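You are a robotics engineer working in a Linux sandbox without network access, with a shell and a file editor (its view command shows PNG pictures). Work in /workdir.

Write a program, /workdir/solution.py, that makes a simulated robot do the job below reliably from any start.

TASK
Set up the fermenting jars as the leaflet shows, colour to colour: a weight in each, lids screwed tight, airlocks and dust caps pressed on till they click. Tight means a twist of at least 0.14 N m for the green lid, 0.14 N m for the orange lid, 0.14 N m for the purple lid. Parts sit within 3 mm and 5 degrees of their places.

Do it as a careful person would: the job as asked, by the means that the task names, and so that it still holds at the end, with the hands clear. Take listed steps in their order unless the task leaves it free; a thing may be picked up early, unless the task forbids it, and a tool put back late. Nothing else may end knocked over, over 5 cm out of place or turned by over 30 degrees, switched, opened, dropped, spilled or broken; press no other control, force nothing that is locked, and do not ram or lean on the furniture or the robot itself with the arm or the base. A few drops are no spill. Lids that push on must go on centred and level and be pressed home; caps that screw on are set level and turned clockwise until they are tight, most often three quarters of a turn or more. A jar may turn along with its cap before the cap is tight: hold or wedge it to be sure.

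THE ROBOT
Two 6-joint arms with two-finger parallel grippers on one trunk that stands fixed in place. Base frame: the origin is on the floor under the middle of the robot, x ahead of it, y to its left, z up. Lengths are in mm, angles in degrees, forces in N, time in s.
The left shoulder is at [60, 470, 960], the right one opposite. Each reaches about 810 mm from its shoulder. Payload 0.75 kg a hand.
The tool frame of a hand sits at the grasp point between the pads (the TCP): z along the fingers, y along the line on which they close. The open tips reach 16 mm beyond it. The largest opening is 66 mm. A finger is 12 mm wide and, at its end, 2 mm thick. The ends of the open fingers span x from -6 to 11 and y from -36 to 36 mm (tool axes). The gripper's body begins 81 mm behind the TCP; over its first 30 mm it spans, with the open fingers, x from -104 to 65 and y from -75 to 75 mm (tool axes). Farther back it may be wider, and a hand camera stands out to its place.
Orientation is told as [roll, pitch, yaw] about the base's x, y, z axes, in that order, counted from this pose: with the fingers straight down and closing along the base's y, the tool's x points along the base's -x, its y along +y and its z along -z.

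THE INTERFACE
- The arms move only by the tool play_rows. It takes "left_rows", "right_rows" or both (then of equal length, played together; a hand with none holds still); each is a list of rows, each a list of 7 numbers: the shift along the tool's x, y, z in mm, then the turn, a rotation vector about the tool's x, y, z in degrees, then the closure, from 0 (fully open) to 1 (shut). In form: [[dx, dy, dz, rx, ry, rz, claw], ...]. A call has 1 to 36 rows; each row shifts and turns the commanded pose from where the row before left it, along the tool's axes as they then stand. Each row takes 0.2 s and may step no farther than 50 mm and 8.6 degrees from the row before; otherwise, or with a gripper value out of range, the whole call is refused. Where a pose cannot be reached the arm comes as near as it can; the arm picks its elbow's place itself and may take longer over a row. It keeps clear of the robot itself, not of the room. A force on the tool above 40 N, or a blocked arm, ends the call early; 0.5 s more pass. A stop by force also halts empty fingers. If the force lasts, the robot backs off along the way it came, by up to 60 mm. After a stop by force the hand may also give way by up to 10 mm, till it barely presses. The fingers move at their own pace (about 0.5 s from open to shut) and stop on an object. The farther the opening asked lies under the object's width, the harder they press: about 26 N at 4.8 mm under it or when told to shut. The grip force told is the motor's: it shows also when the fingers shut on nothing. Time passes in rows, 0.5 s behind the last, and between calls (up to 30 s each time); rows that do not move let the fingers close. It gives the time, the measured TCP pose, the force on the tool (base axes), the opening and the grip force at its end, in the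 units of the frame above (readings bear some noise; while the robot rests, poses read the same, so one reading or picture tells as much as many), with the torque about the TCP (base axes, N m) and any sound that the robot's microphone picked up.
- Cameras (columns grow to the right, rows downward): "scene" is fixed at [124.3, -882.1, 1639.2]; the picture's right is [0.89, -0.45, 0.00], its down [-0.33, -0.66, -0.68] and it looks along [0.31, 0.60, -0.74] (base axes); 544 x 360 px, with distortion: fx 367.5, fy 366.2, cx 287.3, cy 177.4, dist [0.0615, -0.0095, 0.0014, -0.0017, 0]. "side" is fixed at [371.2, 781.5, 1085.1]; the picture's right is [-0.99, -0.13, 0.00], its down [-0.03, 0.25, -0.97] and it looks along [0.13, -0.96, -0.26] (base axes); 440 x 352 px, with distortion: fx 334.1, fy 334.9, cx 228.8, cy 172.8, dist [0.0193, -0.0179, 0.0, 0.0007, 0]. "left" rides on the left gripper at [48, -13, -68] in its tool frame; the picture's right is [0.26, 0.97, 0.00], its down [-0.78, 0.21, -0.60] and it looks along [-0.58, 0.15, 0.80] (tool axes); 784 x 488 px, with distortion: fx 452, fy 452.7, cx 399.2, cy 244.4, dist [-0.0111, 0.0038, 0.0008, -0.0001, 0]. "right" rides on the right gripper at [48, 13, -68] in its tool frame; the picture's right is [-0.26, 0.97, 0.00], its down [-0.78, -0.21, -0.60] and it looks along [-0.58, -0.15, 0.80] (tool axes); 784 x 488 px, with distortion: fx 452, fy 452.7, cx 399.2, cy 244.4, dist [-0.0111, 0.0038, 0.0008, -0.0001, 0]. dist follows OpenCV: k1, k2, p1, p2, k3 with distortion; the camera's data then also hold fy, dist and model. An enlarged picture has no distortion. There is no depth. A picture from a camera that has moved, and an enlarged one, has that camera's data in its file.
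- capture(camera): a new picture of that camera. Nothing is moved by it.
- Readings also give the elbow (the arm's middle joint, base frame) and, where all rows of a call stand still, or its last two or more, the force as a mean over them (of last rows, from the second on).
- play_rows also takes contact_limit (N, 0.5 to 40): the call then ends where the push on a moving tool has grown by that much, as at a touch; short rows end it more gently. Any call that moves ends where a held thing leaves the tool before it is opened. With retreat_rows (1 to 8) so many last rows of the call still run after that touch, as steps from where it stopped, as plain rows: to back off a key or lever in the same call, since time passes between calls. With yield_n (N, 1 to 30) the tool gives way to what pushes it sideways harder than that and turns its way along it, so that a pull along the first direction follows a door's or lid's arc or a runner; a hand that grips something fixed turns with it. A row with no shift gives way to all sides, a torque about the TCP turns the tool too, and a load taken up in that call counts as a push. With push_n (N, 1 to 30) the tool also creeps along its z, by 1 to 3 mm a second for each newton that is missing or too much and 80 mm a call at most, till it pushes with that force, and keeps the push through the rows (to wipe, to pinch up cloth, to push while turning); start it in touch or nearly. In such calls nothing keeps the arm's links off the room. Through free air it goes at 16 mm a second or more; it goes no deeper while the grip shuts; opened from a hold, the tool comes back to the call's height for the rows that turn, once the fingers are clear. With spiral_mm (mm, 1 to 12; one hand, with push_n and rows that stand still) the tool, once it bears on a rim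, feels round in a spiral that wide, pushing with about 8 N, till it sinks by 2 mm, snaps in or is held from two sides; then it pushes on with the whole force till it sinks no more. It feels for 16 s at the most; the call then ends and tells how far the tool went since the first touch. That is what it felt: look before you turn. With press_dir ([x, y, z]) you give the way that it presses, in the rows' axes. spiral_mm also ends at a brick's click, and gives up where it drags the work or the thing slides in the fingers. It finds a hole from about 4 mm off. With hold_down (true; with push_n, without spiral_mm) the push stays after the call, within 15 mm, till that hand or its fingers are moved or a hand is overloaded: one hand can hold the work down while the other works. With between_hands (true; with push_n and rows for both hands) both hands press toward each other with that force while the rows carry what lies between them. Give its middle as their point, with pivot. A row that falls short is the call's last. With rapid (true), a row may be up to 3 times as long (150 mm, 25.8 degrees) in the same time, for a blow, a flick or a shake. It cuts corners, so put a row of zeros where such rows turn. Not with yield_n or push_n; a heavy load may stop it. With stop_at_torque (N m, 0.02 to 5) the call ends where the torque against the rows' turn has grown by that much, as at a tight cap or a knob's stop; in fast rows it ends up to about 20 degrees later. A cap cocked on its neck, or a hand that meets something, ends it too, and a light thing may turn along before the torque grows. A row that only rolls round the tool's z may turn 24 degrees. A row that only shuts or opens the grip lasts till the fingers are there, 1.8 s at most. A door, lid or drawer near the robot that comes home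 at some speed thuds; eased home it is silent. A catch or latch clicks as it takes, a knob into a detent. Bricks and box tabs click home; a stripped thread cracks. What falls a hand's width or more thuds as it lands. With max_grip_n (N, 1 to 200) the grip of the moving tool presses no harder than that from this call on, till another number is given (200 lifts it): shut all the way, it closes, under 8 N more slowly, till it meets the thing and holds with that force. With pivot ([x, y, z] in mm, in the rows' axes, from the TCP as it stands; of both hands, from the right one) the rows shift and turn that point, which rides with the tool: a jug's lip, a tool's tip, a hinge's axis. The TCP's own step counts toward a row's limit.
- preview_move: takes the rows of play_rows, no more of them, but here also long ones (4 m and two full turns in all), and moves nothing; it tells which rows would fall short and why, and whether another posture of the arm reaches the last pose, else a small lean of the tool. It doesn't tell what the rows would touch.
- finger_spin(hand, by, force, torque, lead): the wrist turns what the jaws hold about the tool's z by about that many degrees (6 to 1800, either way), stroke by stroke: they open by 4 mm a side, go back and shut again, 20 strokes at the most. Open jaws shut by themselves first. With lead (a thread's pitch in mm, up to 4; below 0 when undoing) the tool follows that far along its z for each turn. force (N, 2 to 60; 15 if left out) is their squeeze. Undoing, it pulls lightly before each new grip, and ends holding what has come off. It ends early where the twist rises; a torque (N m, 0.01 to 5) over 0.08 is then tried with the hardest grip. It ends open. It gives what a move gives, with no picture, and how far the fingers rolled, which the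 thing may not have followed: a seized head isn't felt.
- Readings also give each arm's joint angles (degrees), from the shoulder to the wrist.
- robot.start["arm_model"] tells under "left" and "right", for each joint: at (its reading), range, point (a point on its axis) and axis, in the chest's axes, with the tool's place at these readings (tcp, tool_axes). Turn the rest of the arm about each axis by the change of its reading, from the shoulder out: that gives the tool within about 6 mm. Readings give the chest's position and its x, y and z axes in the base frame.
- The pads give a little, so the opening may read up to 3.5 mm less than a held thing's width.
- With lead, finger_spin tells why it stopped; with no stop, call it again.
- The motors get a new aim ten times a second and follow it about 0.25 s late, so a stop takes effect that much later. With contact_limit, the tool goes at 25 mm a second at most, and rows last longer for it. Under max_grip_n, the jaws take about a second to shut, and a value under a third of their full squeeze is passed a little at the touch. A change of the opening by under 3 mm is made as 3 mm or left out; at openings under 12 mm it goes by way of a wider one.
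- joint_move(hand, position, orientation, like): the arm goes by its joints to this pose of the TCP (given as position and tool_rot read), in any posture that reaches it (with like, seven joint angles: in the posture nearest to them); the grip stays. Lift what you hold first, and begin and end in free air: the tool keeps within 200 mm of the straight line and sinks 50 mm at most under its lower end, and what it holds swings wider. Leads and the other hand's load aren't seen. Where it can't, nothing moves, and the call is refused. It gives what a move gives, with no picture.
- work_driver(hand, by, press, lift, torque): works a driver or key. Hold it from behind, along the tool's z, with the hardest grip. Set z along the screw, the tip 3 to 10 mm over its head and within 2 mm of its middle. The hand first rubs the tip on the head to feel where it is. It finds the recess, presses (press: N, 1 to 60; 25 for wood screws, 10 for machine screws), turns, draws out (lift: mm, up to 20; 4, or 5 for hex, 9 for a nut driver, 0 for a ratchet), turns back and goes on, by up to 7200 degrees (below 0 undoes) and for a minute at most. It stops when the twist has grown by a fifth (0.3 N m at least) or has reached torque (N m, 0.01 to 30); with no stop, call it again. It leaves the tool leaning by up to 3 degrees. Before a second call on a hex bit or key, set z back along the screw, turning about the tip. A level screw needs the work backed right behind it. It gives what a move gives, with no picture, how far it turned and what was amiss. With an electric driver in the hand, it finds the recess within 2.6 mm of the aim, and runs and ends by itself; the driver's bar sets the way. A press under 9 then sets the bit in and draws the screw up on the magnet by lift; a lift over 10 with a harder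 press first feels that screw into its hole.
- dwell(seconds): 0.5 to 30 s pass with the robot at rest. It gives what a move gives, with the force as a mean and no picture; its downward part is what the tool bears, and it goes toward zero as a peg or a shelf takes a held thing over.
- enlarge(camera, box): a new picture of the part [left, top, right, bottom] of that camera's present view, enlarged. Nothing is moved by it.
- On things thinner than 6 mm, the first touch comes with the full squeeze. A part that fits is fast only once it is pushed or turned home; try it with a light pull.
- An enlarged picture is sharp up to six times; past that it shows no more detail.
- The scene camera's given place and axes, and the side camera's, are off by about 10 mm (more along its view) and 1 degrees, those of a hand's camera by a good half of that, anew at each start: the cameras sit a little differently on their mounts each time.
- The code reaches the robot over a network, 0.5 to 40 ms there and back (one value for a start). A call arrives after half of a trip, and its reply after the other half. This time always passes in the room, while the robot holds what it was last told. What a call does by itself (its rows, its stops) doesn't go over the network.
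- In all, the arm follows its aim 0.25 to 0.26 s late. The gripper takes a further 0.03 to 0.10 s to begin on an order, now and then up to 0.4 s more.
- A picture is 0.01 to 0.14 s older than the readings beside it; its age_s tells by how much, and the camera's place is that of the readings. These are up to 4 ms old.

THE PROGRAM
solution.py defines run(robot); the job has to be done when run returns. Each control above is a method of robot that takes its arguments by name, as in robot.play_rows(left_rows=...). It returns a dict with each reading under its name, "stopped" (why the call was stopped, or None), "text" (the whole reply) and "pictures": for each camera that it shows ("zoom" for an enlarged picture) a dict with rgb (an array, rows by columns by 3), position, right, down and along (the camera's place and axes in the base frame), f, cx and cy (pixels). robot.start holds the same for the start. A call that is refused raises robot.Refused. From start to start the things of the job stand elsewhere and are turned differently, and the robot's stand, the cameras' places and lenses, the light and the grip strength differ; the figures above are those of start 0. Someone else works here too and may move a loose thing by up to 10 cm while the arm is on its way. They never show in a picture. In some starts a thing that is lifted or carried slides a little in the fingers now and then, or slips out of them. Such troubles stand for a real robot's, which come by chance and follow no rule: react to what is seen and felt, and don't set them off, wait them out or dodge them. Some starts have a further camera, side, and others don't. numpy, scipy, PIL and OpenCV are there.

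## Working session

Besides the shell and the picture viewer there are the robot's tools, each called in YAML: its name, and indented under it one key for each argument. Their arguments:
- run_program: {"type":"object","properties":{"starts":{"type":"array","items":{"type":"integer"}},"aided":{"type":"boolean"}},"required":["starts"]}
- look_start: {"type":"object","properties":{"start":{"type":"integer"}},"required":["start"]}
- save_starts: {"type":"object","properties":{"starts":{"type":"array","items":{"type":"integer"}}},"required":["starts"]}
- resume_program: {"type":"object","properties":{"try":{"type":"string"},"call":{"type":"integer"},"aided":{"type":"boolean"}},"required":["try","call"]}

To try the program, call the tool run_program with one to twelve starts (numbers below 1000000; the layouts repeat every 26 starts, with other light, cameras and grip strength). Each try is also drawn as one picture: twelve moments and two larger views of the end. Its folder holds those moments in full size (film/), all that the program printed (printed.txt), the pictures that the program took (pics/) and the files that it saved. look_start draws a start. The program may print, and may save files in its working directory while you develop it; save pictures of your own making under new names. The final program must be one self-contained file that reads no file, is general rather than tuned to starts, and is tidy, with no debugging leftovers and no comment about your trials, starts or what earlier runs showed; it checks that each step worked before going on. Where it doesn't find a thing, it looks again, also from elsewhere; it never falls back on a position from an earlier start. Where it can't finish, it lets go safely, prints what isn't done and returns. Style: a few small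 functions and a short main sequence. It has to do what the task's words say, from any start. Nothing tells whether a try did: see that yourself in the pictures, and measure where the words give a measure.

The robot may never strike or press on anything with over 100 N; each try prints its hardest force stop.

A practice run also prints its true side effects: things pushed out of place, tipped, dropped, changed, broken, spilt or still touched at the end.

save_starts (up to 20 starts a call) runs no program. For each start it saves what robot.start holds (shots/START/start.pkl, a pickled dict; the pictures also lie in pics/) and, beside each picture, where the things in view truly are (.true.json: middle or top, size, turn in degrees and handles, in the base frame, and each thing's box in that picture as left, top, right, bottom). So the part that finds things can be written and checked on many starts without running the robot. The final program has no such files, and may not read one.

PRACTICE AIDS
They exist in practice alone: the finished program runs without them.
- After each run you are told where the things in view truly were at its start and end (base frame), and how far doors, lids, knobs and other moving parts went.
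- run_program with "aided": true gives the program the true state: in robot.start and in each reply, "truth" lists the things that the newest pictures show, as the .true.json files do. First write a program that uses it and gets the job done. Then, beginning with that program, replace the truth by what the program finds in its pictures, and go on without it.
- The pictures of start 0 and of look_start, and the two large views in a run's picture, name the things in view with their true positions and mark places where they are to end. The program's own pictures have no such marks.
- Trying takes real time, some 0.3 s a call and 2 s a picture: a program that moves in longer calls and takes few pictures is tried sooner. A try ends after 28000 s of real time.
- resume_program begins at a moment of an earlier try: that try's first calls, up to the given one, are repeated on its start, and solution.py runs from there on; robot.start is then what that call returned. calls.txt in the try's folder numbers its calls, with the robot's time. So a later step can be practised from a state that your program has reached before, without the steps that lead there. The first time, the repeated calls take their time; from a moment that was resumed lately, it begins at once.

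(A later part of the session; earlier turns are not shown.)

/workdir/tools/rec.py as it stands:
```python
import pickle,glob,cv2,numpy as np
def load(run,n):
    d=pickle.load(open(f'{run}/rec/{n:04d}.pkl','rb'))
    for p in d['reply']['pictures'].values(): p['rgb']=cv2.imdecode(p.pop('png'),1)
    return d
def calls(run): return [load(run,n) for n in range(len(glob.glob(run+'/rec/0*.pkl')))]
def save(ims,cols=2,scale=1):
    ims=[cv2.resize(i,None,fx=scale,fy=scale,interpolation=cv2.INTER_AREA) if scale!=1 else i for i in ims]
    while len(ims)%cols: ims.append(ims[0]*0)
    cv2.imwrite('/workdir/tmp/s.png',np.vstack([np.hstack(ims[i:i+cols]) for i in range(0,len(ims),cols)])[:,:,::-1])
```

```bash
cd /workdir; cat src/e_bench.py
```

```text
# ---------------------------------------------------------------- getting about and looking

def box(*ranges):
    """Points on the faces of a box."""
    points = np.array(list(product(*(np.linspace(low, high, int((high - low) / 15) + 2) for low, high in ranges))))
    return points[((points == points.min(0)) | (points == points.max(0))).any(1)]


HAND = np.vstack([box((-27, 29), (-62, 62), (-80, -55)), box((-20, 20), (-75, 75), (-110, -80)),
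                  box((-106, -50), (-30, 30), (-150, -102)), box((25, 68), (-30, 30), (-92, -60)),
                  box((-35, 35), (-35, 35), (-170, -110))])
TABLE_TOP = Block(frame(), (2000, 2000), 0, TABLE)
SURROUNDINGS = [Block(frame(), (182, 700), 0, 834),   # the robot's trunk, and the cluttered parts of the table
                Block(frame([950, 350, 0]), (200, 500), 0, 950), Block(frame([550, 620, 0]), (300, 200), 0, 900)]
HOMES = {"left": frame([300, 330, 1020], attitude(-30, 0)), "right": frame([330, -450, 1000], attitude(5, 0))}
SURVEY = {"right": [(523, -376, 1000, -49, -20), (574, -416, 1000, 68, 0), (315, -447, 920, 66, -10),
                    (547, -325, 960, 12, -10), (513, -353, 1000, 68, -20), (355, -291, 960, 55, -20),
                    (417, -93, 960, 41, 10), (375, -62, 960, 16, 0)],
          "left": [(338, 124, 1000, -46, -20), (397, 89, 960, -101, -20), (488, 103, 960, -112, 20),
                   (473, 116, 960, -74, 20), (490, 210, 960, -57, -10), (431, 187, 960, -3, -10),
                   (445, 155, 1000, 20, -20), (424, 183, 960, 30, 0)]}   # TCP, azimuth and tilt
IN_VIEW = np.array([(0, 0, 80), (-25, 0, 130), (-55, 0, 190), (-90, 0, 260)])   # in the tool frame, near to far
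FROM_AFAR = IN_VIEW[:1:-1]


def clearance(poses, opening, blocks, held=None):
    """How near a hand at these poses comes to the blocks, and its body to the table."""
    finger = np.linspace(FINGER[:-1], FINGER[1:], 3).reshape(-1, 3) + (0, opening / 2, 0)
    parts = [HAND, finger, finger * (1, -1, 1)]
    if held:
        half = HOLDER_HALF if held.kind is HOLDER else [0.9 * held.kind.radius] * 2
        parts.append(apply(held.local, box((-half[0], half[0]), (-half[1], half[1]), (0, held.kind.height))))
    points = np.array([apply(pose, np.vstack(parts)) for pose in poses])
    lowest_body, points = points[:, :len(HAND), 2].min(), points.reshape(-1, 3)
    gaps = [block.distance(points[points[:, 2] < block.top + 25]).min(initial=25) for block in blocks]
    return min([lowest_body - TABLE, *gaps])


class Bench:
    """The two arms, and what is known of the things on the table."""

    def __init__(self, robot):
        self.arms = [Arm(robot, side) for side in ("left", "right")]
        self.busy, self.fixtures = None, list(SURROUNDINGS)
        self.holder, self.holder_place, self.parts = Thing(HOLDER, "orange"), None, []
        made = {(HOLDER, colour): self.holder for colour in COLOURS}
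        for kind in (JAR, WEIGHT, LID, AIRLOCK, CAP):
            for colour in COLOURS[::-1] if kind.side == "left" else COLOURS:   # the arm's farthest well first
                made[kind, colour] = Thing(kind, "white" if kind is WEIGHT else colour, target=made[kind.base, colour])
                self.parts.append(made[kind, colour])

    @property
    def known(self):
        return [thing for thing in [self.holder, *self.parts] if thing.local is not None]

    def arms_for(self, kind):
        return sorted(self.arms, key=lambda arm: arm.side != kind.side)

    def blocks(self, *but):
        return self.fixtures + [footprint(thing) for thing in self.known if thing not in but]

    def go(self, arm, goal):
        """Moves to the joint angles goal, rising as far as it takes to pass over everything."""
        if goal is None:
            raise Trouble(f"the {arm.side} arm doesn't reach")
        if self.busy is not arm:
            self.withdraw()
        self.busy, blocks = arm, self.blocks(arm.held) + [TABLE_TOP]
        room = lambda path: clearance(map(arm.tool, path), max(arm.gap, arm.opening), blocks, arm.held)
        for height in np.arange(min(arm.pose[2, 3], arm.tool(goal)[2, 3]), 1120, 25):
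            up, down = arm.ascent(arm.q, height), arm.ascent(goal, height)
            if up and down:
                across = swing(up[-1], down[-1])
                if room(across) > 20 and room(up + down) > min(2, room([arm.q, goal]) - 1):
                    arm.follow(up[1:] + across + down[-2::-1])
                    return arm.jump(arm.q)
        raise Trouble(f"the {arm.side} arm finds no free way")

    def withdraw(self):
        if self.busy:
            self.go(self.busy, self.busy.joints(HOMES[self.busy.side]))
        self.busy = None

    def look(self, arm, q):
        if np.abs(q - arm.q).max() > 1.5 or abs(arm.gap - arm.opening) > 3:
            self.go(arm, q)
        return View(arm)

    def survey(self):
        for arm in self.arms:
            arm.jump(arm.joints(HOMES[arm.side]))
        views = [self.look(arm, arm.joints(frame(row[:3], attitude(*row[3:]))))
                 for arm in self.arms[::-1] for row in SURVEY[arm.side]]
        things = sorted([self.holder, *self.parts], key=lambda thing: thing.kind is WEIGHT)
        calibrate(self.arms, things, views)
        for thing in things:
            if thing.local is None:
                self.search(thing, np.mean([other.at for other in self.known if other.kind is thing.kind] or [(550, -100, 0)], 0))
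        rack = [thing.at for thing in things if thing.kind is AIRLOCK]
        along = rack[2] - rack[1]
        self.fixtures.append(Block(upright(np.mean(rack, 0), np.degrees(np.arctan2(along[1], along[0]))), (98, 22), 0, TABLE + 21))

    def vantages(self, arm, point, hand=None, spots=IN_VIEW):
        """Rows of free joint angles, near to far, from which to look at the point; first from this pose of the hand."""
        facing = lambda axes: [frame(point - axes @ spot, axes) for spot in spots]
        rows = [] if hand is None else [[backed(hand, by) for by in (0, 15, 30, 50)] + facing(hand[:3, :3])]
        rows += [facing(attitude(arm.bearing(point) + turn, tilt)) for turn in (0, -40, 40, -80, 80) for tilt in (15, 0, 30)]
        for row in rows:
            places = (arm.joints(pose, reach=600) for pose in row)
            yield (q for q in places if q is not None and clearance([arm.tool(q)], arm.opening, self.blocks()) > 8)

    def measure(self, view, thing, sigma=STANDING):
        """Corrects the thing's place from a picture; tells whether it is there."""
        match = view.best_fit(thing, AROUND, sigma, self.known)
        if match.quality > GOOD:
            thing.put(match.pose if thing.fallen or thing.perched else upright(match.pose[:3, 3], yaw_of(match.pose)), thing.on)
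        return match.quality > GOOD

    def in_view(self, camera, thing):
        return camera.visible(thing, thing.pose, self.known)[1] > enough(thing) + 0.1

    def locate(self, arm, thing, hand=None, sigma=STANDING, spots=IN_VIEW):
        """Measures the thing's place, if it can be from this pose of the hand, and gives the picture.

        A loose thing is searched for. For a seated one that isn't made out, the holder is measured instead.
        """
        rows = self.vantages(arm, apply(thing.pose, UP * thing.kind.paint_z), hand, spots)
        places = (next((q for q in row if self.in_view(Camera(arm, q, arm.opening), thing)), None) for row in rows)
        for q in islice((q for q in places if q is not None), 3):
            view = self.look(arm, q)
            if self.measure(view, thing, sigma) or (thing.on is None and find(thing, [view], self.known)):
                return view
        return self.locate(arm, self.holder) if thing.seated else self.search(thing, thing.at)

    def review(self, point):
        """Makes sure of the loose parts around a point, as someone may have moved them."""
        left = [part for part in self.parts if part in self.known and part.on is None and norm((part.at - point)[:2]) < 300]
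        while left:
            part, *left = sorted(left, key=lambda part: part.at[1])
            arm = self.arms[int(part.at[1] < 0)]
            arm.opening = WIDEST
            with suppress(Trouble):   # it is looked for again in its turn
                view = self.locate(arm, part, spots=FROM_AFAR)
                left = [other for other in left if not (self.in_view(view, other) and self.measure(view, other))]

    def search(self, thing, start):
        """Looks over the table for a thing, from the point start outward."""
        grid = [np.array([x, y, TABLE]) for x, y in product((380, 540, 700), range(-500, 341, 140))]
        for point in [np.r_[start[:2], TABLE], *sorted(grid, key=lambda point: norm((point - start)[:2]))]:
            arm = self.arms[int(point[1] < 0)]
            arm.opening = WIDEST
            for q in islice((q for row in self.vantages(arm, point, spots=FROM_AFAR) for q in row), 1):
                view = self.look(arm, q)
                if find(thing, [view], self.known):
                    return view
        raise Trouble(f"the {thing} is nowhere to be seen")
```

```bash
cd /workdir; cat src/f_steps.py src/g_main.py
```

```text
# ---------------------------------------------------------------- planning

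WORK_PLACE = upright([368, -80, TABLE], -90)   # of the holder: both arms reach all its wells there
PAD = np.array([0, 0, 10.0])                   # the middle of the pads in the tool frame
CARRY_HEIGHT = 58                              # of the holder: it clears the small parts even if it slides
ANY_TILT = (0, 15, 30, 40)
AMPLE = 11                                     # spare room beyond which more is no better
HOLDER_HOLDS = [((0, -39.3, 0), 180, 16), ((47.5, 0, 0), 90, 33),   # place, azimuth and width
                ((-47.5, 0, 0), 90, 33), ((0, 39.3, 0), 180, 16)]


@dataclass
class Way:
    """How a thing gets somewhere: the arm, its poses for taking it and for setting it, and a score."""
    arm: Arm
    take: np.ndarray
    put: np.ndarray
    score: float = 0.0


def hand_on(kind, foot, azimuth, tilt):
    """The tool pose for holding a thing; an airlock that is barely in reach is held higher up, nearer the fingertips."""
    axes, (higher, nearer) = attitude(azimuth, tilt), (kind is AIRLOCK) * np.clip([tilt - 40, (tilt - 61) / 3], 0, [22, 3])
    return frame(foot + UP * (kind.grip_z + higher) - axes @ (PAD + UP * nearer), axes)


def standoff(kind, pose):
    """The pose from which the hand goes straight along its fingers to hold a thing."""
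    return backed(pose, min((kind.height - kind.grip_z + 22) / -pose[2, 2], 66))


def spare_room(arm, kind, pose, blocks):
    """What a hand that goes to this pose and lifts from there has to spare, to the blocks and in its joints."""
    q, before = arm.joints(pose), standoff(kind, pose)
    if q is None or arm.joints(raised(pose, 45), reach=600) is None or arm.joints(before, reach=596) is None:
        return -np.inf
    joint_room = min((70 - q[1]) * 8, q[2] - 27, (140 - abs(q[3])) / 3, q[4] - 11)
    return min(clearance([pose, (pose + before) / 2, before], kind.opening, blocks) - 5, joint_room, AMPLE)


def best_hold(arm, kind, foot, tilt, blocks):
    """The score and the pose of the roomiest hold on a thing that stands at foot."""
    best = (-np.inf, None)
    for turn in sorted(range(-60, 61, 10) if tilt > 15 else range(-160, 161, 20), key=abs):
        if AMPLE - abs(turn) / 30 > best[0]:
            pose = hand_on(kind, foot, arm.bearing(foot) + turn, tilt)
            room = spare_room(arm, kind, pose, blocks)
            if room > 0 and room - abs(turn) / 30 > best[0]:
                best = (room - abs(turn) / 30, pose)
    return best


def plan(bench, part, goal, tilts, onto=None):
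    """The best way to bring the part's foot to the goal, or None."""
    if part.fallen:
        return None
    ends = (part.at, bench.blocks(part, part.on, *part.bears)), (goal, bench.blocks(part, onto, *part.bears))
    for arm in bench.arms_for(part.kind):
        best = Way(arm, None, None, -np.inf)
        for rank, tilt in enumerate(tilts):
            if AMPLE - rank > best.score:
                (first, take), (second, put) = (best_hold(arm, part.kind, foot, tilt, blocks) for foot, blocks in ends)
                best = max(best, Way(arm, take, put, min(first, second) - rank), key=lambda way: way.score)
        if best.take is not None:
            return best
    return None


def plan_fitting(bench, part):
    return plan(bench, part, part.seat, part.kind.tilts, part.target)


def usable(bench, part, foot):
    """Whether a part at foot leaves the work place free and can be taken in its turn, with the jars standing there."""
    kind = part.kind
    holder = Block(WORK_PLACE, HOLDER_HALF, 0, TABLE + HOLDER.height)
    jars = Block(WORK_PLACE, (WELL_PITCH, 0), JAR.radius, max(kind.home_z + kind.height, JAR.home_z + JAR.height))
    blocks = bench.fixtures + [holder, jars] + [footprint(other) for other in bench.parts if other.kind.home_z > kind.home_z]
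    return holder.distance(foot) > kind.radius + 12 and any(
        best_hold(arm, kind, foot, tilt, blocks)[0] > 3 and best_hold(arm, kind, part.seat_at(WORK_PLACE), tilt, [])[0] > 3
        for arm in bench.arms_for(kind) for tilt in kind.tilts)


def free_spots(bench, part, radius):
    """The spots on the table with so much room around them, the nearest to the part first."""
    spots = np.array([(x, y, TABLE) for x, y in product(range(320, 621, 20), range(-510, 331, 20))])
    spots = spots[np.min([block.distance(spots) for block in bench.blocks(part)], 0) > radius + 25]
    return sorted(spots, key=lambda spot: norm(spot - part.at))


def plan_parking(bench, part, away_from=()):
    """A way to the nearest free spot from which the part can be fitted, or None."""
    spots = (spot for spot in free_spots(bench, part, part.kind.radius) if all(block.distance(spot) > 140 for block in away_from))
    ways = (plan(bench, part, spot, ANY_TILT) for spot in spots if usable(bench, part, spot))
    return next(filter(None, islice(ways, 20)), None)


def middle_hold(arm, place, tilt, blocks):
    """The roomiest hold around the middle of a jar at this place, with the hand so tilted from its axis; or None."""
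    holds = [place @ hand_on(replace(JAR, grip_z=60), np.zeros(3), azimuth, tilt) for azimuth in range(0, 360, 6)]
    rooms = [(spare_room(arm, JAR, hold, blocks) * (1 - abs(hold[2, 1])), hold) for hold in holds if hold[2, 2] < -0.3]
    rooms.sort(key=lambda room: -room[0])
    return next((hold for room, hold in rooms if room > 0 and arm.ascent(arm.joints(hold), TABLE + 220)), None)


def plan_righting(bench, jar):
    """A way to stand a fallen jar up or, failing that, to lay it down with its mouth toward the arm."""
    blocks = bench.blocks(jar) + [replace(TABLE_TOP, top=TABLE - 4)]
    takes = [(arm, sign * tilt, middle_hold(arm, jar.pose, sign * tilt, blocks))
             for tilt, sign, arm in product((45, 55, 35, 65, 80, 95, 110, 125, 140), (1, -1), bench.arms)]
    takes = [(arm, tilt, take) for arm, tilt, take in takes if take is not None]
    goals = [(upright(spot), arm, tilt, take)
             for spot in free_spots(bench, jar, JAR.radius)[:120:4] for arm, tilt, take in takes if abs(tilt) < 70]
    goals += [(lying(spot, arm.bearing(spot) + turn), arm, tilt, take)
              for spot in free_spots(bench, jar, JAR.height / 2)[::4] for arm, tilt, take in takes for turn in (180, 140, 220)]
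    ways = (Way(arm, take, middle_hold(arm, goal, tilt, blocks)) for goal, arm, tilt, take in goals)
    return next((way for way in ways if way.put is not None), None)


def plan_carrying(bench, holder, goal):
    """A way to carry the holder by the wood around its middle well."""
    for (point, azimuth, width), arm, tilt in product(HOLDER_HOLDS, bench.arms_for(HOLDER), HOLDER.tilts):
        hold = hand_on(HOLDER, np.array(point), azimuth, tilt)
        ends = [place @ hold for place in (holder.pose, goal)]
        HOLDER.width, HOLDER.opening = width, width + 18
        if all(spare_room(arm, HOLDER, pose, bench.blocks(holder)) > 3 and arm.joints(raised(pose, CARRY_HEIGHT)) is not None
               for pose in ends):
            return Way(arm, *ends)
    return None


# ---------------------------------------------------------------- handling

IN_HAND = np.array([3, 0.5, 3, 0.5, 1, 1e-3])
SEATED = np.array([5, 5, 3, 1, 1, 1e-3])
TIGHT = 0.27   # N m as read: the twist asked for, the wrist's friction and a margin


def check_grip(arm):
    if abs(arm.gap - arm.held.kind.width) > 4.5:
        raise Trouble(f"the {arm.held} has slipped in the fingers")


def reachable(arm, poses):
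    """The first of the poses that the arm can take."""
    for pose in poses:
        if arm.joints(pose) is not None:
            return pose
    raise Trouble(f"the {arm.side} arm doesn't reach")


def clear_of(arm, kind, pose):
    """The standoff, or as much of it as the arm reaches."""
    return reachable(arm, np.linspace(standoff(kind, pose), pose, 9)[:5])


def grasp(bench, arm, thing, pose, roll=None):
    """Goes to a thing along the fingers and closes them on it."""
    before = clear_of(arm, thing.kind, pose)
    if roll is not None or norm(difference(arm.pose, before)) > 8 or abs(arm.gap - thing.kind.opening) > 3:
        arm.opening = thing.kind.opening
        bench.go(arm, arm.joints(before, roll))
    arm.settle(before, pose[:3, 1:2].T, within=1.5)
    arm.move(pose, step=8)
    arm.settle(pose, np.eye(3), within=2.5)
    if norm((arm.pose - pose)[:3, 3]) > 6:
        raise Trouble(f"the fingers are held up on their way to the {thing}")
    arm.grip(0)
    if abs(arm.gap - thing.kind.width) > 4.5:
        arm.grip(thing.kind.opening)
        raise Trouble(f"the fingers don't hold the {thing} as they should")
    arm.held, arm.took, thing.origin = thing, pose, replace(thing)
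    if thing.kind is HOLDER and bench.holder_place is None:
        bench.holder_place = thing.pose
    across = arm.pose[:3, 1]
    centred = upright(thing.at + across * (across @ (arm.pose[:3, 3] - thing.at)), np.degrees(np.arctan2(-across[0], across[1])))
    thing.put(thing.pose if thing.kind is HOLDER or thing.fallen else centred, arm)


def make_room(bench, thing, planner, *arguments):
    """Parks the thing's neighbours, the nearest first, till the planner finds a way to take it; gives that way."""
    place = footprint(thing)
    for part in sorted(bench.parts, key=lambda part: place.distance(part.at) - part.kind.height / 2):
        if part.on is None and part is not thing and place.distance(part.at) < 110 and plan_parking(bench, part, [place]):
            park(bench, part, [place])
            way = planner(bench, thing, *arguments)
            if way:
                return way
    raise Trouble(f"there is no way to take the {thing}")


def get_hold(bench, thing, planner, *arguments):
    """Looks where the thing is now and grasps it in the way that the planner gives."""
    for _ in range(4):
        way = planner(bench, thing, *arguments) or make_room(bench, thing, planner, *arguments)
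        before = thing.pose
        way.arm.opening = thing.kind.opening
        bench.locate(way.arm, thing, standoff(thing.kind, way.take))
        way.take = thing.pose @ inv(before) @ way.take
        if norm(difference(thing.pose, before)) < 5 and way.arm.joints(way.take) is not None:
            grasp(bench, way.arm, thing, way.take)
            return way
    raise Trouble(f"the {thing} isn't seen at one place")


def take(bench, thing, planner, *arguments):
    way = get_hold(bench, thing, planner, *arguments)
    way.arm.load = thing.kind.weight
    way.arm.move(reachable(way.arm, [raised(way.take, by) for by in (40, 30)]), step=8)
    check_grip(way.arm)
    return way


def holding(arm, pose, foot, headroom):
    """The tool pose, turned about as the given one, at which the held thing stands at foot, as upright as can be."""
    lean = np.degrees(np.cross((pose @ arm.held.local)[:3, 2], UP))
    turns = [rot(lean * part) @ pose[:3, :3] for part in (1, 0.7, 0.4, 0)]
    return raised(reachable(arm, [frame(foot + UP * headroom - axes @ arm.held.local[:3, 3], axes) for axes in turns]), -headroom)


def measure_held(arm):
    """Corrects from a picture how the thing lies in the fingers, where it may have slid down."""
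    thing = arm.held
    slides = np.arange(0, thing.kind.height - thing.kind.grip_z + 8, 4)
    match = View(arm).best_fit(thing, np.outer(slides, -UP), IN_HAND)
    if match.quality > GOOD:
        thing.put(match.pose, arm)
    check_grip(arm)


def lower(bench, arm, pose, foot, travel):
    """Lowers the held thing into its seat at foot, trying round about if it catches; gives the tool pose for the seat."""
    thing = arm.held
    bench.go(arm, arm.joints(reachable(arm, [raised(pose, travel + by) for by in (18, 14, 10)])))
    for n in range(15):
        if n % 5 == 0:
            measure_held(arm)
            pose = holding(arm, pose, foot, travel + 12)
        aim = shifted(pose, rot(UP * 137.5 * n)[0] * min(n, 1.3 + n / 7))
        arm.move(raised(aim, travel + 4), step=8)
        arm.settle(raised(aim, travel + 4))
        arm.move(raised(aim, max(travel - 9, 0)), step=4)
        if thing.at[2] - foot[2] < max(travel - 5, 4):
            pose, arm.load = frame([*arm.pose[:2, 3], pose[2, 3]], pose[:3, :3]), 0
            arm.move(pose, step=5, force=-UP)
            check_grip(arm)
            return pose
        arm.move(raised(aim, travel + 6), step=8)
    raise Trouble(f"the {thing} doesn't go in")


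def press(arm, pose):
    """Presses the held part, harder and harder, till it clicks."""
    for force in (6, 11, 16, 22, 27, 32):
        if "snap" not in arm.heard:
            arm.move(raised(pose, max(0, arm.pose[2, 3] - pose[2, 3] - 2)), force=-force * UP)
    if "snap" not in arm.heard:
        raise Trouble(f"the {arm.held} didn't click")


def let_be(arm, on):
    """Notes that the held thing has come to rest on another or on the table."""
    thing, arm.held, arm.load = arm.held, None, 0
    if thing.fallen:
        thing.put(lying(apply(thing.pose, UP * JAR.height / 2), yaw_of(thing.pose @ inv(ON_ITS_SIDE))), None)
    else:
        thing.put(upright([*thing.at[:2], thing.kind.home_z if on else thing.kind.rest_z], yaw_of(thing.pose)), on)


def release(arm, on):
    """Takes the push off, lets the held thing go where it stands and draws the hand back."""
    thing, arm.load = arm.held, 0
    arm.follow([arm.q], rest=1)
    let_be(arm, on)
    arm.grip(thing.kind.opening)
    arm.move(clear_of(arm, thing.kind, arm.pose), step=12)


def stroke(bench, arm, lid, height):
    """Turns the lid, which is so far from home, by most of a turn or till it is tight; tells whether it is.

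    Pressing down keeps the jar from turning along.
    """
    def joints(rise, roll):
        return np.r_[arm.joints(reachable(arm, [hand_on(LID, np.r_[lid.seat[:2], LID.home_z + rise], 0, 0)]))[:5], roll]

    q, hard = joints(height, -165), 0
    grasp(bench, arm, lid, arm.tool(q), q)
    while q[5] < 160 and hard < 2:
        q = joints(max(apply(arm.pose, PAD)[2] - LID.grip_z - LID.home_z - 0.3, -1), q[5] + 30)
        arm.follow([q], force=-(18 if height < 4 else 12) * UP)
        hard += arm.twist > TIGHT
    release(arm, lid.target)
    return hard >= 2


def screw(bench, lid):
    if not any(stroke(bench, bench.arms[1], lid, height) for height in (7, 3, 1, 1)):
        raise Trouble(f"the {lid} doesn't get tight")


def shove(arm, poses):
    """Pushes through the poses, making up for the arm's give with more force."""
    force = np.zeros(3)
    for pose in poses:
        arm.move(pose, force=force)
        levers = arm.jacobian(arm.q)[:2]
        give = levers / np.degrees(STIFFNESS) @ levers.T * 1000   # mm per N
        force[:2] += 0.5 * np.linalg.solve(give, (pose - arm.pose)[:2, 3])
        force *= 20 / max(norm(force), 20)
    arm.follow([arm.q])


def push(bench, way, turn):
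    """Pushes the holder along one of its axes with the tips of the open fingers, turning it evenly as it goes.

    It goes as far as an arm reaches, and tells whether that was any way at all.
    """
    holder, ahead, options = bench.holder, way / norm(way), []
    places = [holder.pose @ upright(rot(UP * turn * part / 2) @ way * part, turn * part)
              for part in np.linspace(0, 1, int(norm(way) / 12) + 2)]
    for arm, tilt in product(bench.arms_for(HOLDER), (45, 50, 40, 55, 36)):
        axes = attitude(np.degrees(np.arctan2(ahead[1], ahead[0])), tilt)
        hand = frame(UP * 29 - ahead * (np.abs(ahead[:2]) @ HOLDER_HALF + 13), axes)
        before = holder.pose @ shifted(hand, -8 * ahead)
        free = lambda pose: arm.joints(pose, reach=597) is not None and clearance([pose], WIDEST, bench.fixtures) > 0
        options.append((arm, list(takewhile(free, [raised(before, 30), before, *(place @ hand for place in places)]))))
    arm, poses = max(options, key=lambda option: len(option[1]))
    if len(poses) < 4:
        return False
    arm.opening = WIDEST
    bench.go(arm, arm.joints(poses[0]))
    arm.move(poses[1], step=8)
    shove(arm, poses[2:])
    holder.put(places[len(poses) - 3], None)
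    arm.move(backed(arm.pose, 25), step=12)
    return True


# ---------------------------------------------------------------- the steps of the job

def park(bench, part, away_from=()):
    way = take(bench, part, plan_parking, away_from)
    lower(bench, way.arm, way.put, np.r_[apply(way.put, PAD)[:2], TABLE], 0)
    release(way.arm, None)


def stand_up(bench, jar):
    way = take(bench, jar, plan_righting)
    bench.go(way.arm, way.arm.joints(raised(way.put, 25)))
    way.arm.move(way.put, step=5)
    release(way.arm, None)
    bench.locate(way.arm, jar, way.arm.pose)


def clear_work_place(bench):
    """Parks the parts that are in the way, till a fresh look finds none."""
    def in_the_way(part):
        return not part.seated and norm(part.at - WORK_PLACE[:3, 3]) < 320 and not usable(bench, part, part.at)

    for _ in range(3):
        for part in filter(in_the_way, bench.parts):
            park(bench, part)
        bench.review(WORK_PLACE[:3, 3])
        if not any(map(in_the_way, bench.parts)):
            return
    raise Trouble("the work place doesn't get clear")


def carry_holder(bench, goal):
    holder = bench.holder
    arm = take(bench, holder, plan_carrying, goal).arm
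    start, end = (raised(place, CARRY_HEIGHT) for place in (holder.origin.pose, goal))
    detours = [nudged(start, difference(end, start) * part - [0, aside, 0, 0, 0, 0])
               for aside in range(0, 121, 20) for part in (0.5, 0.3, 0.15)]
    routes = [[place @ inv(holder.local) for place in (start, via, end)] for via in detours]
    swept = lambda route: [nudged(a, difference(b, a) * part) for a, b in zip(route, route[1:]) for part in np.linspace(0, 1, 9)]
    room = lambda route: min(clearance(swept(route), arm.gap, bench.blocks(holder), holder), 15)
    for pose in max(routes, key=room):
        arm.move(pose, step=12)
        check_grip(arm)
    pose = goal @ inv(holder.local)
    arm.move(pose, step=6)
    arm.settle(raised(pose, arm.pose[2, 3] - pose[2, 3]), within=3)   # having slid, it comes down early
    release(arm, None)
    bench.locate(arm, holder, arm.pose)
    if holder.perched or norm(holder.at - goal[:3, 3]) > 12:
        raise Trouble("the holder doesn't stand where it was set down")


def drag_holder(bench, goal):
    """Draws the loaded holder over the table by its middle jar, allowing for the jar's play."""
    holder, jar = bench.holder, bench.parts[1]
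    way = get_hold(bench, jar, plan, jar.at, (55, 60, 50, 45, 40), holder)
    arm, shift = way.arm, (goal - holder.pose)[:3, 3] * (1, 1, 0)
    play = shift / norm(shift) * 9
    try:
        shove(arm, [shifted(way.take, (shift + play) * part) for part in [*np.linspace(0, 1, int(norm(shift) / 12) + 3)[1:], 1, 1]])
        arm.move(shifted(arm.pose, -play))
    finally:
        holder.put(shifted(holder.pose, (arm.pose - way.take)[:3, 3] * (1, 1, 0)), None)
        release(arm, holder)
    bench.locate(arm, holder)


def bring_holder(bench):
    clear_work_place(bench)
    (drag_holder if bench.holder.bears else carry_holder)(bench, WORK_PLACE)


def astray(bench):
    """Whether the holder has been moved off the work place and offers a hold to bring it back."""
    return norm(bench.holder.at - WORK_PLACE[:3, 3]) > 14 and (bench.parts[1].done or not bench.holder.bears)


def set_in_place(bench, part):
    """Takes the part, lowers it into its seat and presses it home if it is one that clicks."""
    if plan_fitting(bench, part) is None:
        park(bench, part)
    way = plan_fitting(bench, part)
    if way is None:
        raise Trouble(f"there is no way to fit the {part}")
    way.arm.opening = WIDEST
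    bench.locate(way.arm, part.target, standoff(part.kind, way.put))
    if astray(bench):
        raise Trouble("the holder has been moved")
    way = take(bench, part, plan_fitting)
    way.arm.heard = ""
    pose = lower(bench, way.arm, way.put, part.seat, part.kind.travel)
    try:
        if part.kind in (AIRLOCK, CAP):
            press(way.arm, pose)
    finally:
        release(way.arm, part.target)


def centre(bench, weight):
    """Draws a weight that lies to one side to the middle of its jar."""
    for _ in range(3):
        way = norm((weight.at - weight.seat)[:2]) > 1.8 and plan_fitting(bench, weight)
        if way:
            grasp(bench, way.arm, weight, way.take)
            way.arm.move(way.put)
            release(way.arm, weight.target)
            bench.locate(way.arm, weight, way.arm.pose, SEATED)


def fit_one(bench, kind):
    """Fits the next part of this kind that can be got at, and checks that it is seated."""
    if astray(bench):
        bring_holder(bench)
    left = [part for part in bench.parts if part.kind is kind and not part.done]
    part = next((part for part in left if part.seated or plan_fitting(bench, part)), left[0])
    if not (part.seated and kind is LID):
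        set_in_place(bench, part)
    if kind is LID:
        screw(bench, part)
    if kind in (JAR, WEIGHT, LID):
        bench.locate(bench.busy, part, bench.busy.pose, sigma=SEATED)
        if part.at[2] > max(part.seat[2], kind.home_z) + 3.5 or norm((part.at - part.seat)[:2]) > 6:
            raise Trouble(f"the {part} isn't seated")
    if kind is WEIGHT:
        centre(bench, part)
    part.done = True


def slide_back(bench):
    """Pushes the holder back to its place: first lengthwise, then ahead in stages."""
    for _ in range(8):
        bench.locate(bench.busy or bench.arms[1], bench.holder)
        rest = inv(bench.holder.pose) @ bench.holder_place
        ahead, turn = rest[1, 3], yaw_of(rest)
        aside = rest[0, 3] + ahead * np.tan(np.radians(turn / 2))
        stage = ahead / max(1, np.ceil(ahead / 100))
        if abs(aside) > 18 and push(bench, np.array([aside, 0, 0]), 0):
            continue
        if ahead < 12:
            break
        if not push(bench, np.array([0, stage, 0]), np.clip(turn * stage / ahead, -stage / 6, stage / 6)):
            if ahead < 100:
                break
            drag_holder(bench, bench.holder.pose @ frame([0, 30, 0]))   # there is no room behind it
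    if norm(bench.holder.at - bench.holder_place[:3, 3]) > 40:
        raise Trouble("the holder is not back in its place")


def put_back(bench, arm):
    """Puts the held thing where it was taken, or else straight down."""
    origin = arm.held.origin
    try:
        if origin.fallen or origin.kind is HOLDER:
            bench.go(arm, arm.joints(raised(arm.took, 25)))
            arm.move(arm.took, step=5)
        else:
            lower(bench, arm, arm.took, origin.at, 15)
    except Trouble:
        arm.load, height = 0, np.inf
        while arm.gap > 4 and arm.pose[2, 3] < height - 3:
            height = arm.pose[2, 3]
            arm.move(raised(arm.pose, -7), step=4)
    release(arm, origin.on)


def free_hand(bench):
    """Gets the working arm clear and in step again, with empty fingers."""
    arm = bench.busy or bench.arms[0]
    thing = arm.held
    if thing and arm.gap < 4:
        let_be(arm, None)
        arm.opening = WIDEST
    elif thing and thing.kind is LID and thing.origin.seated:
        release(arm, thing.target)
    with suppress(Trouble):
        arm.rise(60)
    arm.jump(arm.q)
    if arm.held:
        put_back(bench, arm)


def recover(bench):
    """Frees the hand, looks at what is around it and rights a holder or a jar that has fallen."""
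    point, holder = (bench.busy or bench.arms[0]).pose[:3, 3], bench.holder
    free_hand(bench)
    if holder.origin and not holder.bears:
        bench.locate(bench.arms[1], holder, spots=FROM_AFAR)
        if holder.perched:
            carry_holder(bench, bench.holder_place)
    bench.review(point)
    for jar, _ in product(bench.parts, range(3)):
        if jar.fallen:
            stand_up(bench, jar)


def attempt(bench, step, *arguments):
    """Does a step, starting it afresh a few times if it goes wrong."""
    for tries in range(6):
        try:
            if tries:
                recover(bench)
            return step(bench, *arguments)
        except Trouble as trouble:
            print(f"{step.__name__}: {trouble}")
    raise Trouble(f"{step.__name__} keeps going wrong")


def run(robot):
    bench = Bench(robot)
    try:
        attempt(bench, Bench.survey)
        attempt(bench, bring_holder)
        for part in bench.parts:
            attempt(bench, fit_one, part.kind)
        attempt(bench, slide_back)
    except Trouble:
        print("Not done:", ", ".join([str(part) for part in bench.parts if not part.done] + ["holder back in its place"]))
        with suppress(Trouble):
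            free_hand(bench)
    with suppress(Trouble):
        attempt(bench, Bench.withdraw)
```

```bash
cd /workdir; cat tools/wts2.py; python3 tools/wts2.py '02[4-8]' | tail -80; cat src/rec.py
```

```text
# cache of true centres over time, per run
import sys,glob,pickle,numpy as np,os
def load(run):
    f=run+'/truth.pkl'
    if not os.path.exists(f):
        out=[]
        for g in sorted(glob.glob(run+'/rec/0*.pkl')):
            c=pickle.load(open(g,'rb')); r=c['reply']
            out.append((int(g[-8:-4]),c['name'],[(t['name'],np.array(t['centre'],float),t['yaw'],t['tilt']) for t in r.get('truth') or []]))
        pickle.dump(out,open(f,'wb'))
    return pickle.load(open(f,'rb'))
def seqs(run):
    seq={}
    for n,name,T in load(run):
        for j in T:
            if j[0].endswith(' jar'):
                for w in T:
                    d=w[1]-j[1]
                    if w[0]=='pickle weight' and np.linalg.norm(d[:2])<10 and 35<d[2]<42 and j[1][2]>798: seq.setdefault(j[0],[]).append((n,d[:2],j[1],w[1],j[2],w[2]))
    return seq
if __name__=='__main__':
    A=[]
    for run in sorted(glob.glob(f'/workdir/runs/{sys.argv[1]}_*')):
        for k,v in seqs(run).items():
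            if len(v)>150: A.append((np.linalg.norm(np.mean([x[1] for x in v[-60:]],0)),np.linalg.norm(np.mean([x[1] for x in v[12:60]],0)),run.split('/')[-1],k[:4]))
    A.sort(reverse=True); print(len(A),np.percentile([a[0] for a in A],[50,75,90,95,99]).round(2),np.percentile([a[1] for a in A],[50,75,90,95,99]).round(2))
    for a in A[:14]: print(f'{a[0]:.1f} (early {a[1]:.1f})',*a[2:])
164 [1.07 1.51 2.12 2.24 3.08] [1.14 1.41 2.06 2.23 3.  ]
3.2 (early 3.0) 024_start55 cabb
3.1 (early 1.0) 027_start130 carr
3.1 (early 2.2) 024_start67 cabb
3.0 (early 3.2) 024_start76 cabb
2.5 (early 1.3) 025_start101 beet
2.4 (early 2.0) 024_start67 carr
2.4 (early 2.0) 024_start76 carr
2.3 (early 2.2) 024_start61 cabb
2.2 (early 2.2) 027_start130 cabb
2.2 (early 2.1) 026_start119 carr
2.2 (early 1.4) 028_start147 cabb
2.2 (early 3.0) 024_start65 cabb
2.2 (early 3.0) 024_start71 cabb
2.2 (early 2.2) 025_start78 beet

# ---- development recorder (not part of the final program)
import pickle as _pk, os as _os, time as _time, traceback as _tb
np.set_printoptions(precision=1, suppress=True, linewidth=220)
T0 = _time.time()
def say(*a):
    with open('log.txt', 'a') as f: f.write(' '.join(map(str, a)) + '\n')
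class Recorder:
    def __init__(s, robot, n=0):
        s.robot, s.start, s.Refused, s.n, s.truth, s.time = robot, robot.start, robot.Refused, n, {}, 0
        _os.makedirs('rec', exist_ok=True); s.keep('start', {}, robot.start)
    def keep(s, name, k, r):
        s.last = r; s.time = r.get('time', s.time); pics = {c: {a: b for a, b in p.items() if a != 'rgb'} for c, p in (r.get('pictures') or {}).items()}
        if name in ('capture', 'start'):
            for c, p in (r.get('pictures') or {}).items(): pics[c]['png'] = cv2.imencode('.png', p['rgb'], [16, 1])[1]
        else: pics = {}
        _pk.dump(dict(name=name, args=k, reply={**r, 'pictures': pics}, state=state(B[0]) if B and name == 'capture' else None), open(f'rec/{s.n:04d}.pkl', 'wb')); s.n += 1
    def __getattr__(s, name):
        def call(**k):
            r = getattr(s.robot, name)(**k); s.keep(name, k, r); return r
        return call
MOVES = []; B = []; G = [np.eye(4)]
def state(b):
    al = [b.holder] + b.parts + b.arms; ix = lambda o: None if o is None else next(i for i, a in enumerate(al) if a is o)
    return dict(things=[(t.local, ix(t.on), t.done) for t in al[:16]], busy=ix(b.busy), place=b.holder_place, fix=[(f.pose, f.half, f.radius, f.top) for f in b.fixtures], G=G[0],
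                arms=[dict({k: v for k, v in vars(a).items() if k not in ('robot', 'held', 'optics')}, held=ix(a.held)) for a in b.arms])
def restore(b, d):
    al = [b.holder] + b.parts + b.arms; ob = lambda i: None if i is None else al[i]
    for t, (l, on, done) in zip(al, d['things']): t.local, t.on, t.done = l, ob(on), done
    for t in al[:16]:
        if t.seated: t.on.bears.append(t)
    for a, v in zip(b.arms, d['arms']): vars(a).update(v); a.held = ob(v['held'])
    b.busy, b.holder_place, b.fixtures, G[0] = ob(d['busy']), d['place'], [Block(*f) for f in d['fix']], d['G']
def true_of(thing, r):
    food = {'green': 'cabbage', 'orange': 'carrot', 'purple': 'beetroot'}
    name = {HOLDER: 'jar holder', WEIGHT: 'pickle weight', JAR: f'{food.get(thing.colour)} jar'}.get(thing.kind, str(thing))
    c = [t for t in r.get('truth') or [] if t['name'] == name]
    if not c: return None
    t = min(c, key=lambda t: norm(np.array(t['centre']) - thing.at)); return np.array(t['centre'], float), t
def vs_truth(thing, r):
    t = true_of(thing, r)
    if t is None: return ''
    return f"ERR{apply(G[0] @ thing.pose, UP * thing.kind.height / 2) - t[0]} tilt{t[1]['tilt']}" + (f" yaw{yaw_of(G[0] @ thing.pose) - t[1]['yaw']:.1f}" if thing.kind is HOLDER else '')
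def _logged(method):
    inner = getattr(Arm, method)
    def outer(s, *a, **k):
        q0, n0 = s.q, s.robot.n
        try: return inner(s, *a, **k)
        finally:
          if s.robot.n > n0:
            r = s.robot.last; e = ''
            if method == 'follow':
                F = (a[1:2] or [k.get('force', (0, 0, 0))])[0]
                e = f'e{difference(s.pose, s.tool(a[0][-1]))} n{len(a[0])}' + (f' f{np.array(F)}' if np.any(F) else '')
                MOVES.append(dict(n=s.robot.n - 1, side=s.side, q0=q0, path=np.array(a[0]), q=s.q, cmd=s.command, load=s.load, force=F, held=s.held is not None))
            extra = [l for l in r['text'].split('\n') if not l.startswith(('left_', 'right_', 'time', 'chest', 'left joints', 'right joints'))]
            say(f"  #{s.robot.n - 1} {s.robot.time:.0f}s {s.side[0]} {method} p{s.pose[:3, 3]}", e, f"F{np.round(r[s.side + '_contact_force']).astype(int)[2]} Mz{s.twist} g{s.gap}", r['stopped'] or '', extra or '')
    setattr(Arm, method, outer)
for _m in ('follow', 'grip'): _logged(_m)
LASTFIT = [None]; _fit = View.best_fit
def _f(s, *a, **k): LASTFIT[:] = [_fit(s, *a, **k)]; return LASTFIT[0]
View.best_fit = _f
_measure = Bench.measure
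def _m2(b, view, thing, *a, **k):
    at = thing.at; ok = _measure(b, view, thing, *a, **k); rb = view.arm.robot
    say(f" #{rb.n - 1} SEE {thing} q{LASTFIT[0].quality:.2f} at{thing.at} d{thing.at - at}", vs_truth(thing, rb.last), '' if ok else 'NOT SEEN'); return ok
Bench.measure = _m2
_mh = measure_held
def measure_held(arm):
    t = arm.held; p = t.pose; _mh(arm); rb = arm.robot
    say(f" #{rb.n - 1} HELD {t} q{'/'.join(f'{m.quality:.2f}' for m in LASTFIT[::-1])} d{difference(t.pose, p)}", vs_truth(t, rb.last), '| target', vs_truth(t.target, rb.last) if t.target else '')
_find = find
def find(thing, views, others):
    ok = _find(thing, views, others); say(f" FIND {thing} in {len(views)}:", thing.at if ok else 'no'); return ok
_cal = calibrate
TRUE = {}; _vi = View.__init__
def _vi2(s, arm, rgb=None):
    _vi(s, arm, rgb); s.reply = arm.robot.last
View.__init__ = _vi2
def calibrate(arms, things, views):
    t0 = _time.time(); _cal(arms, things, views); say(f'calibrated in {_time.time() - t0:.0f}s', [a.errors for a in arms])
    r = dict(truth=[t for v in views for t in v.reply.get('truth') or []]); K = [t for t in things if t.local is not None and true_of(t, r)]
    if K:
        P = np.array([t.at[:2] @ (1, 1j) for t in K]); Q = np.array([true_of(t, r)[0][:2] @ (1, 1j) for t in K]); ok = abs(P - Q) < 20; P, Q = P[ok], Q[ok]
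        z = np.vdot(P - P.mean(), Q - Q.mean()); z /= abs(z); t = Q.mean() - z * P.mean(); G[0] = upright([t.real, t.imag, 0], np.angle(z, deg=True))
        say('gauge', G[0][:2, 3], round(yaw_of(G[0]), 2), [f"{t.colour[0]}{t.kind.name[0]}:{norm((apply(G[0], t.at) - true_of(t, r)[0])[:2]):.1f}" for t in K])
_attempt = attempt; _print = print
def print(*a): say('!!', *a); _print(*a)
def attempt(bench, step, *a):
    rb = bench.arms[0].robot
    say(f"== {step.__name__} {a[0].name if a else ''} call {rb.n - 1} t{rb.time:.0f} real{_time.time() - T0:.0f}")
    _pk.dump(state(bench), open(f'rec/state{rb.n - 1:04d}.pkl', 'wb')); _pk.dump(MOVES, open('moves.pkl', 'wb'))
    return _attempt(bench, step, *a)
_init = Bench.__init__
def _init2(b, robot): _init(b, robot); B[:] = [b]
Bench.__init__ = _init2
_run = run
def run(robot):
    try:
        if RESUME is None: return _run(Recorder(robot))
        folder, n = RESUME; start = _pk.load(open(f'/workdir/runs/{folder}/rec/0000.pkl', 'rb'))['reply'] if _os.path.exists(f'/workdir/runs/{folder}/rec/0000.pkl') else None
        for p in start['pictures'].values(): p['rgb'] = cv2.imdecode(p.pop('png'), 1)
        rb = Recorder(robot, n); rb.start = start; bench = Bench(rb); restore(bench, _pk.load(open(f'/workdir/runs/{folder}/rec/state{n:04d}.pkl', 'rb')))
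        if bench.holder_place is None:
            attempt(bench, bring_holder)
        for part in [p for p in bench.parts if not p.done][:STEPS]: attempt(bench, fit_one, part.kind)
        if all(p.done for p in bench.parts): attempt(bench, slide_back)
        bench.withdraw()
    except Exception:
        say(_tb.format_exc()); raise
    finally:
        say(f'end real{_time.time() - T0:.0f} cpu{_time.process_time():.0f}'); _pk.dump(MOVES, open('moves.pkl', 'wb'))
```

```bash
cd /workdir; ls runs | tail -30; ls runs/028_start148; cat tools/lg.sh
```

```text
026_start114
026_start116
026_start117
026_start119
026_start120
026_start123
027_start130
027_start131
027_start132
027_start133
027_start134
027_start135
027_start137
027_start139
027_start141
027_start142
027_start143
027_start149
028_start138
028_start144
028_start145
028_start146
028_start147
028_start148
028_start150
028_start151
028_start152
028_start153
028_start154
028_start155
calls.txt
film
film.png
log.txt
moves.pkl
pics
printed.txt
rec
solution.py
truth.pkl
# lg.sh RUN START FROM TO : compact log
awk -v a=$3 -v b=$4 '{ if (match($0,/#[0-9]+/)) n=substr($0,RSTART+1,RLENGTH-1)+0; if (n>=a && n<=b) print }' /workdir/runs/$1_start$2/log.txt | sed -E 's/ +/ /g; s/\[ /[/g; s/ \]/]/g; s/ follow//; s/(e\[[^ ]+ [^ ]+ [^ ]+) [^]]*\]/\1]/; s/-0\. /0 /g; s/\. / /g; s/ tilt0//g' | cut -c1-${5:-170}
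```

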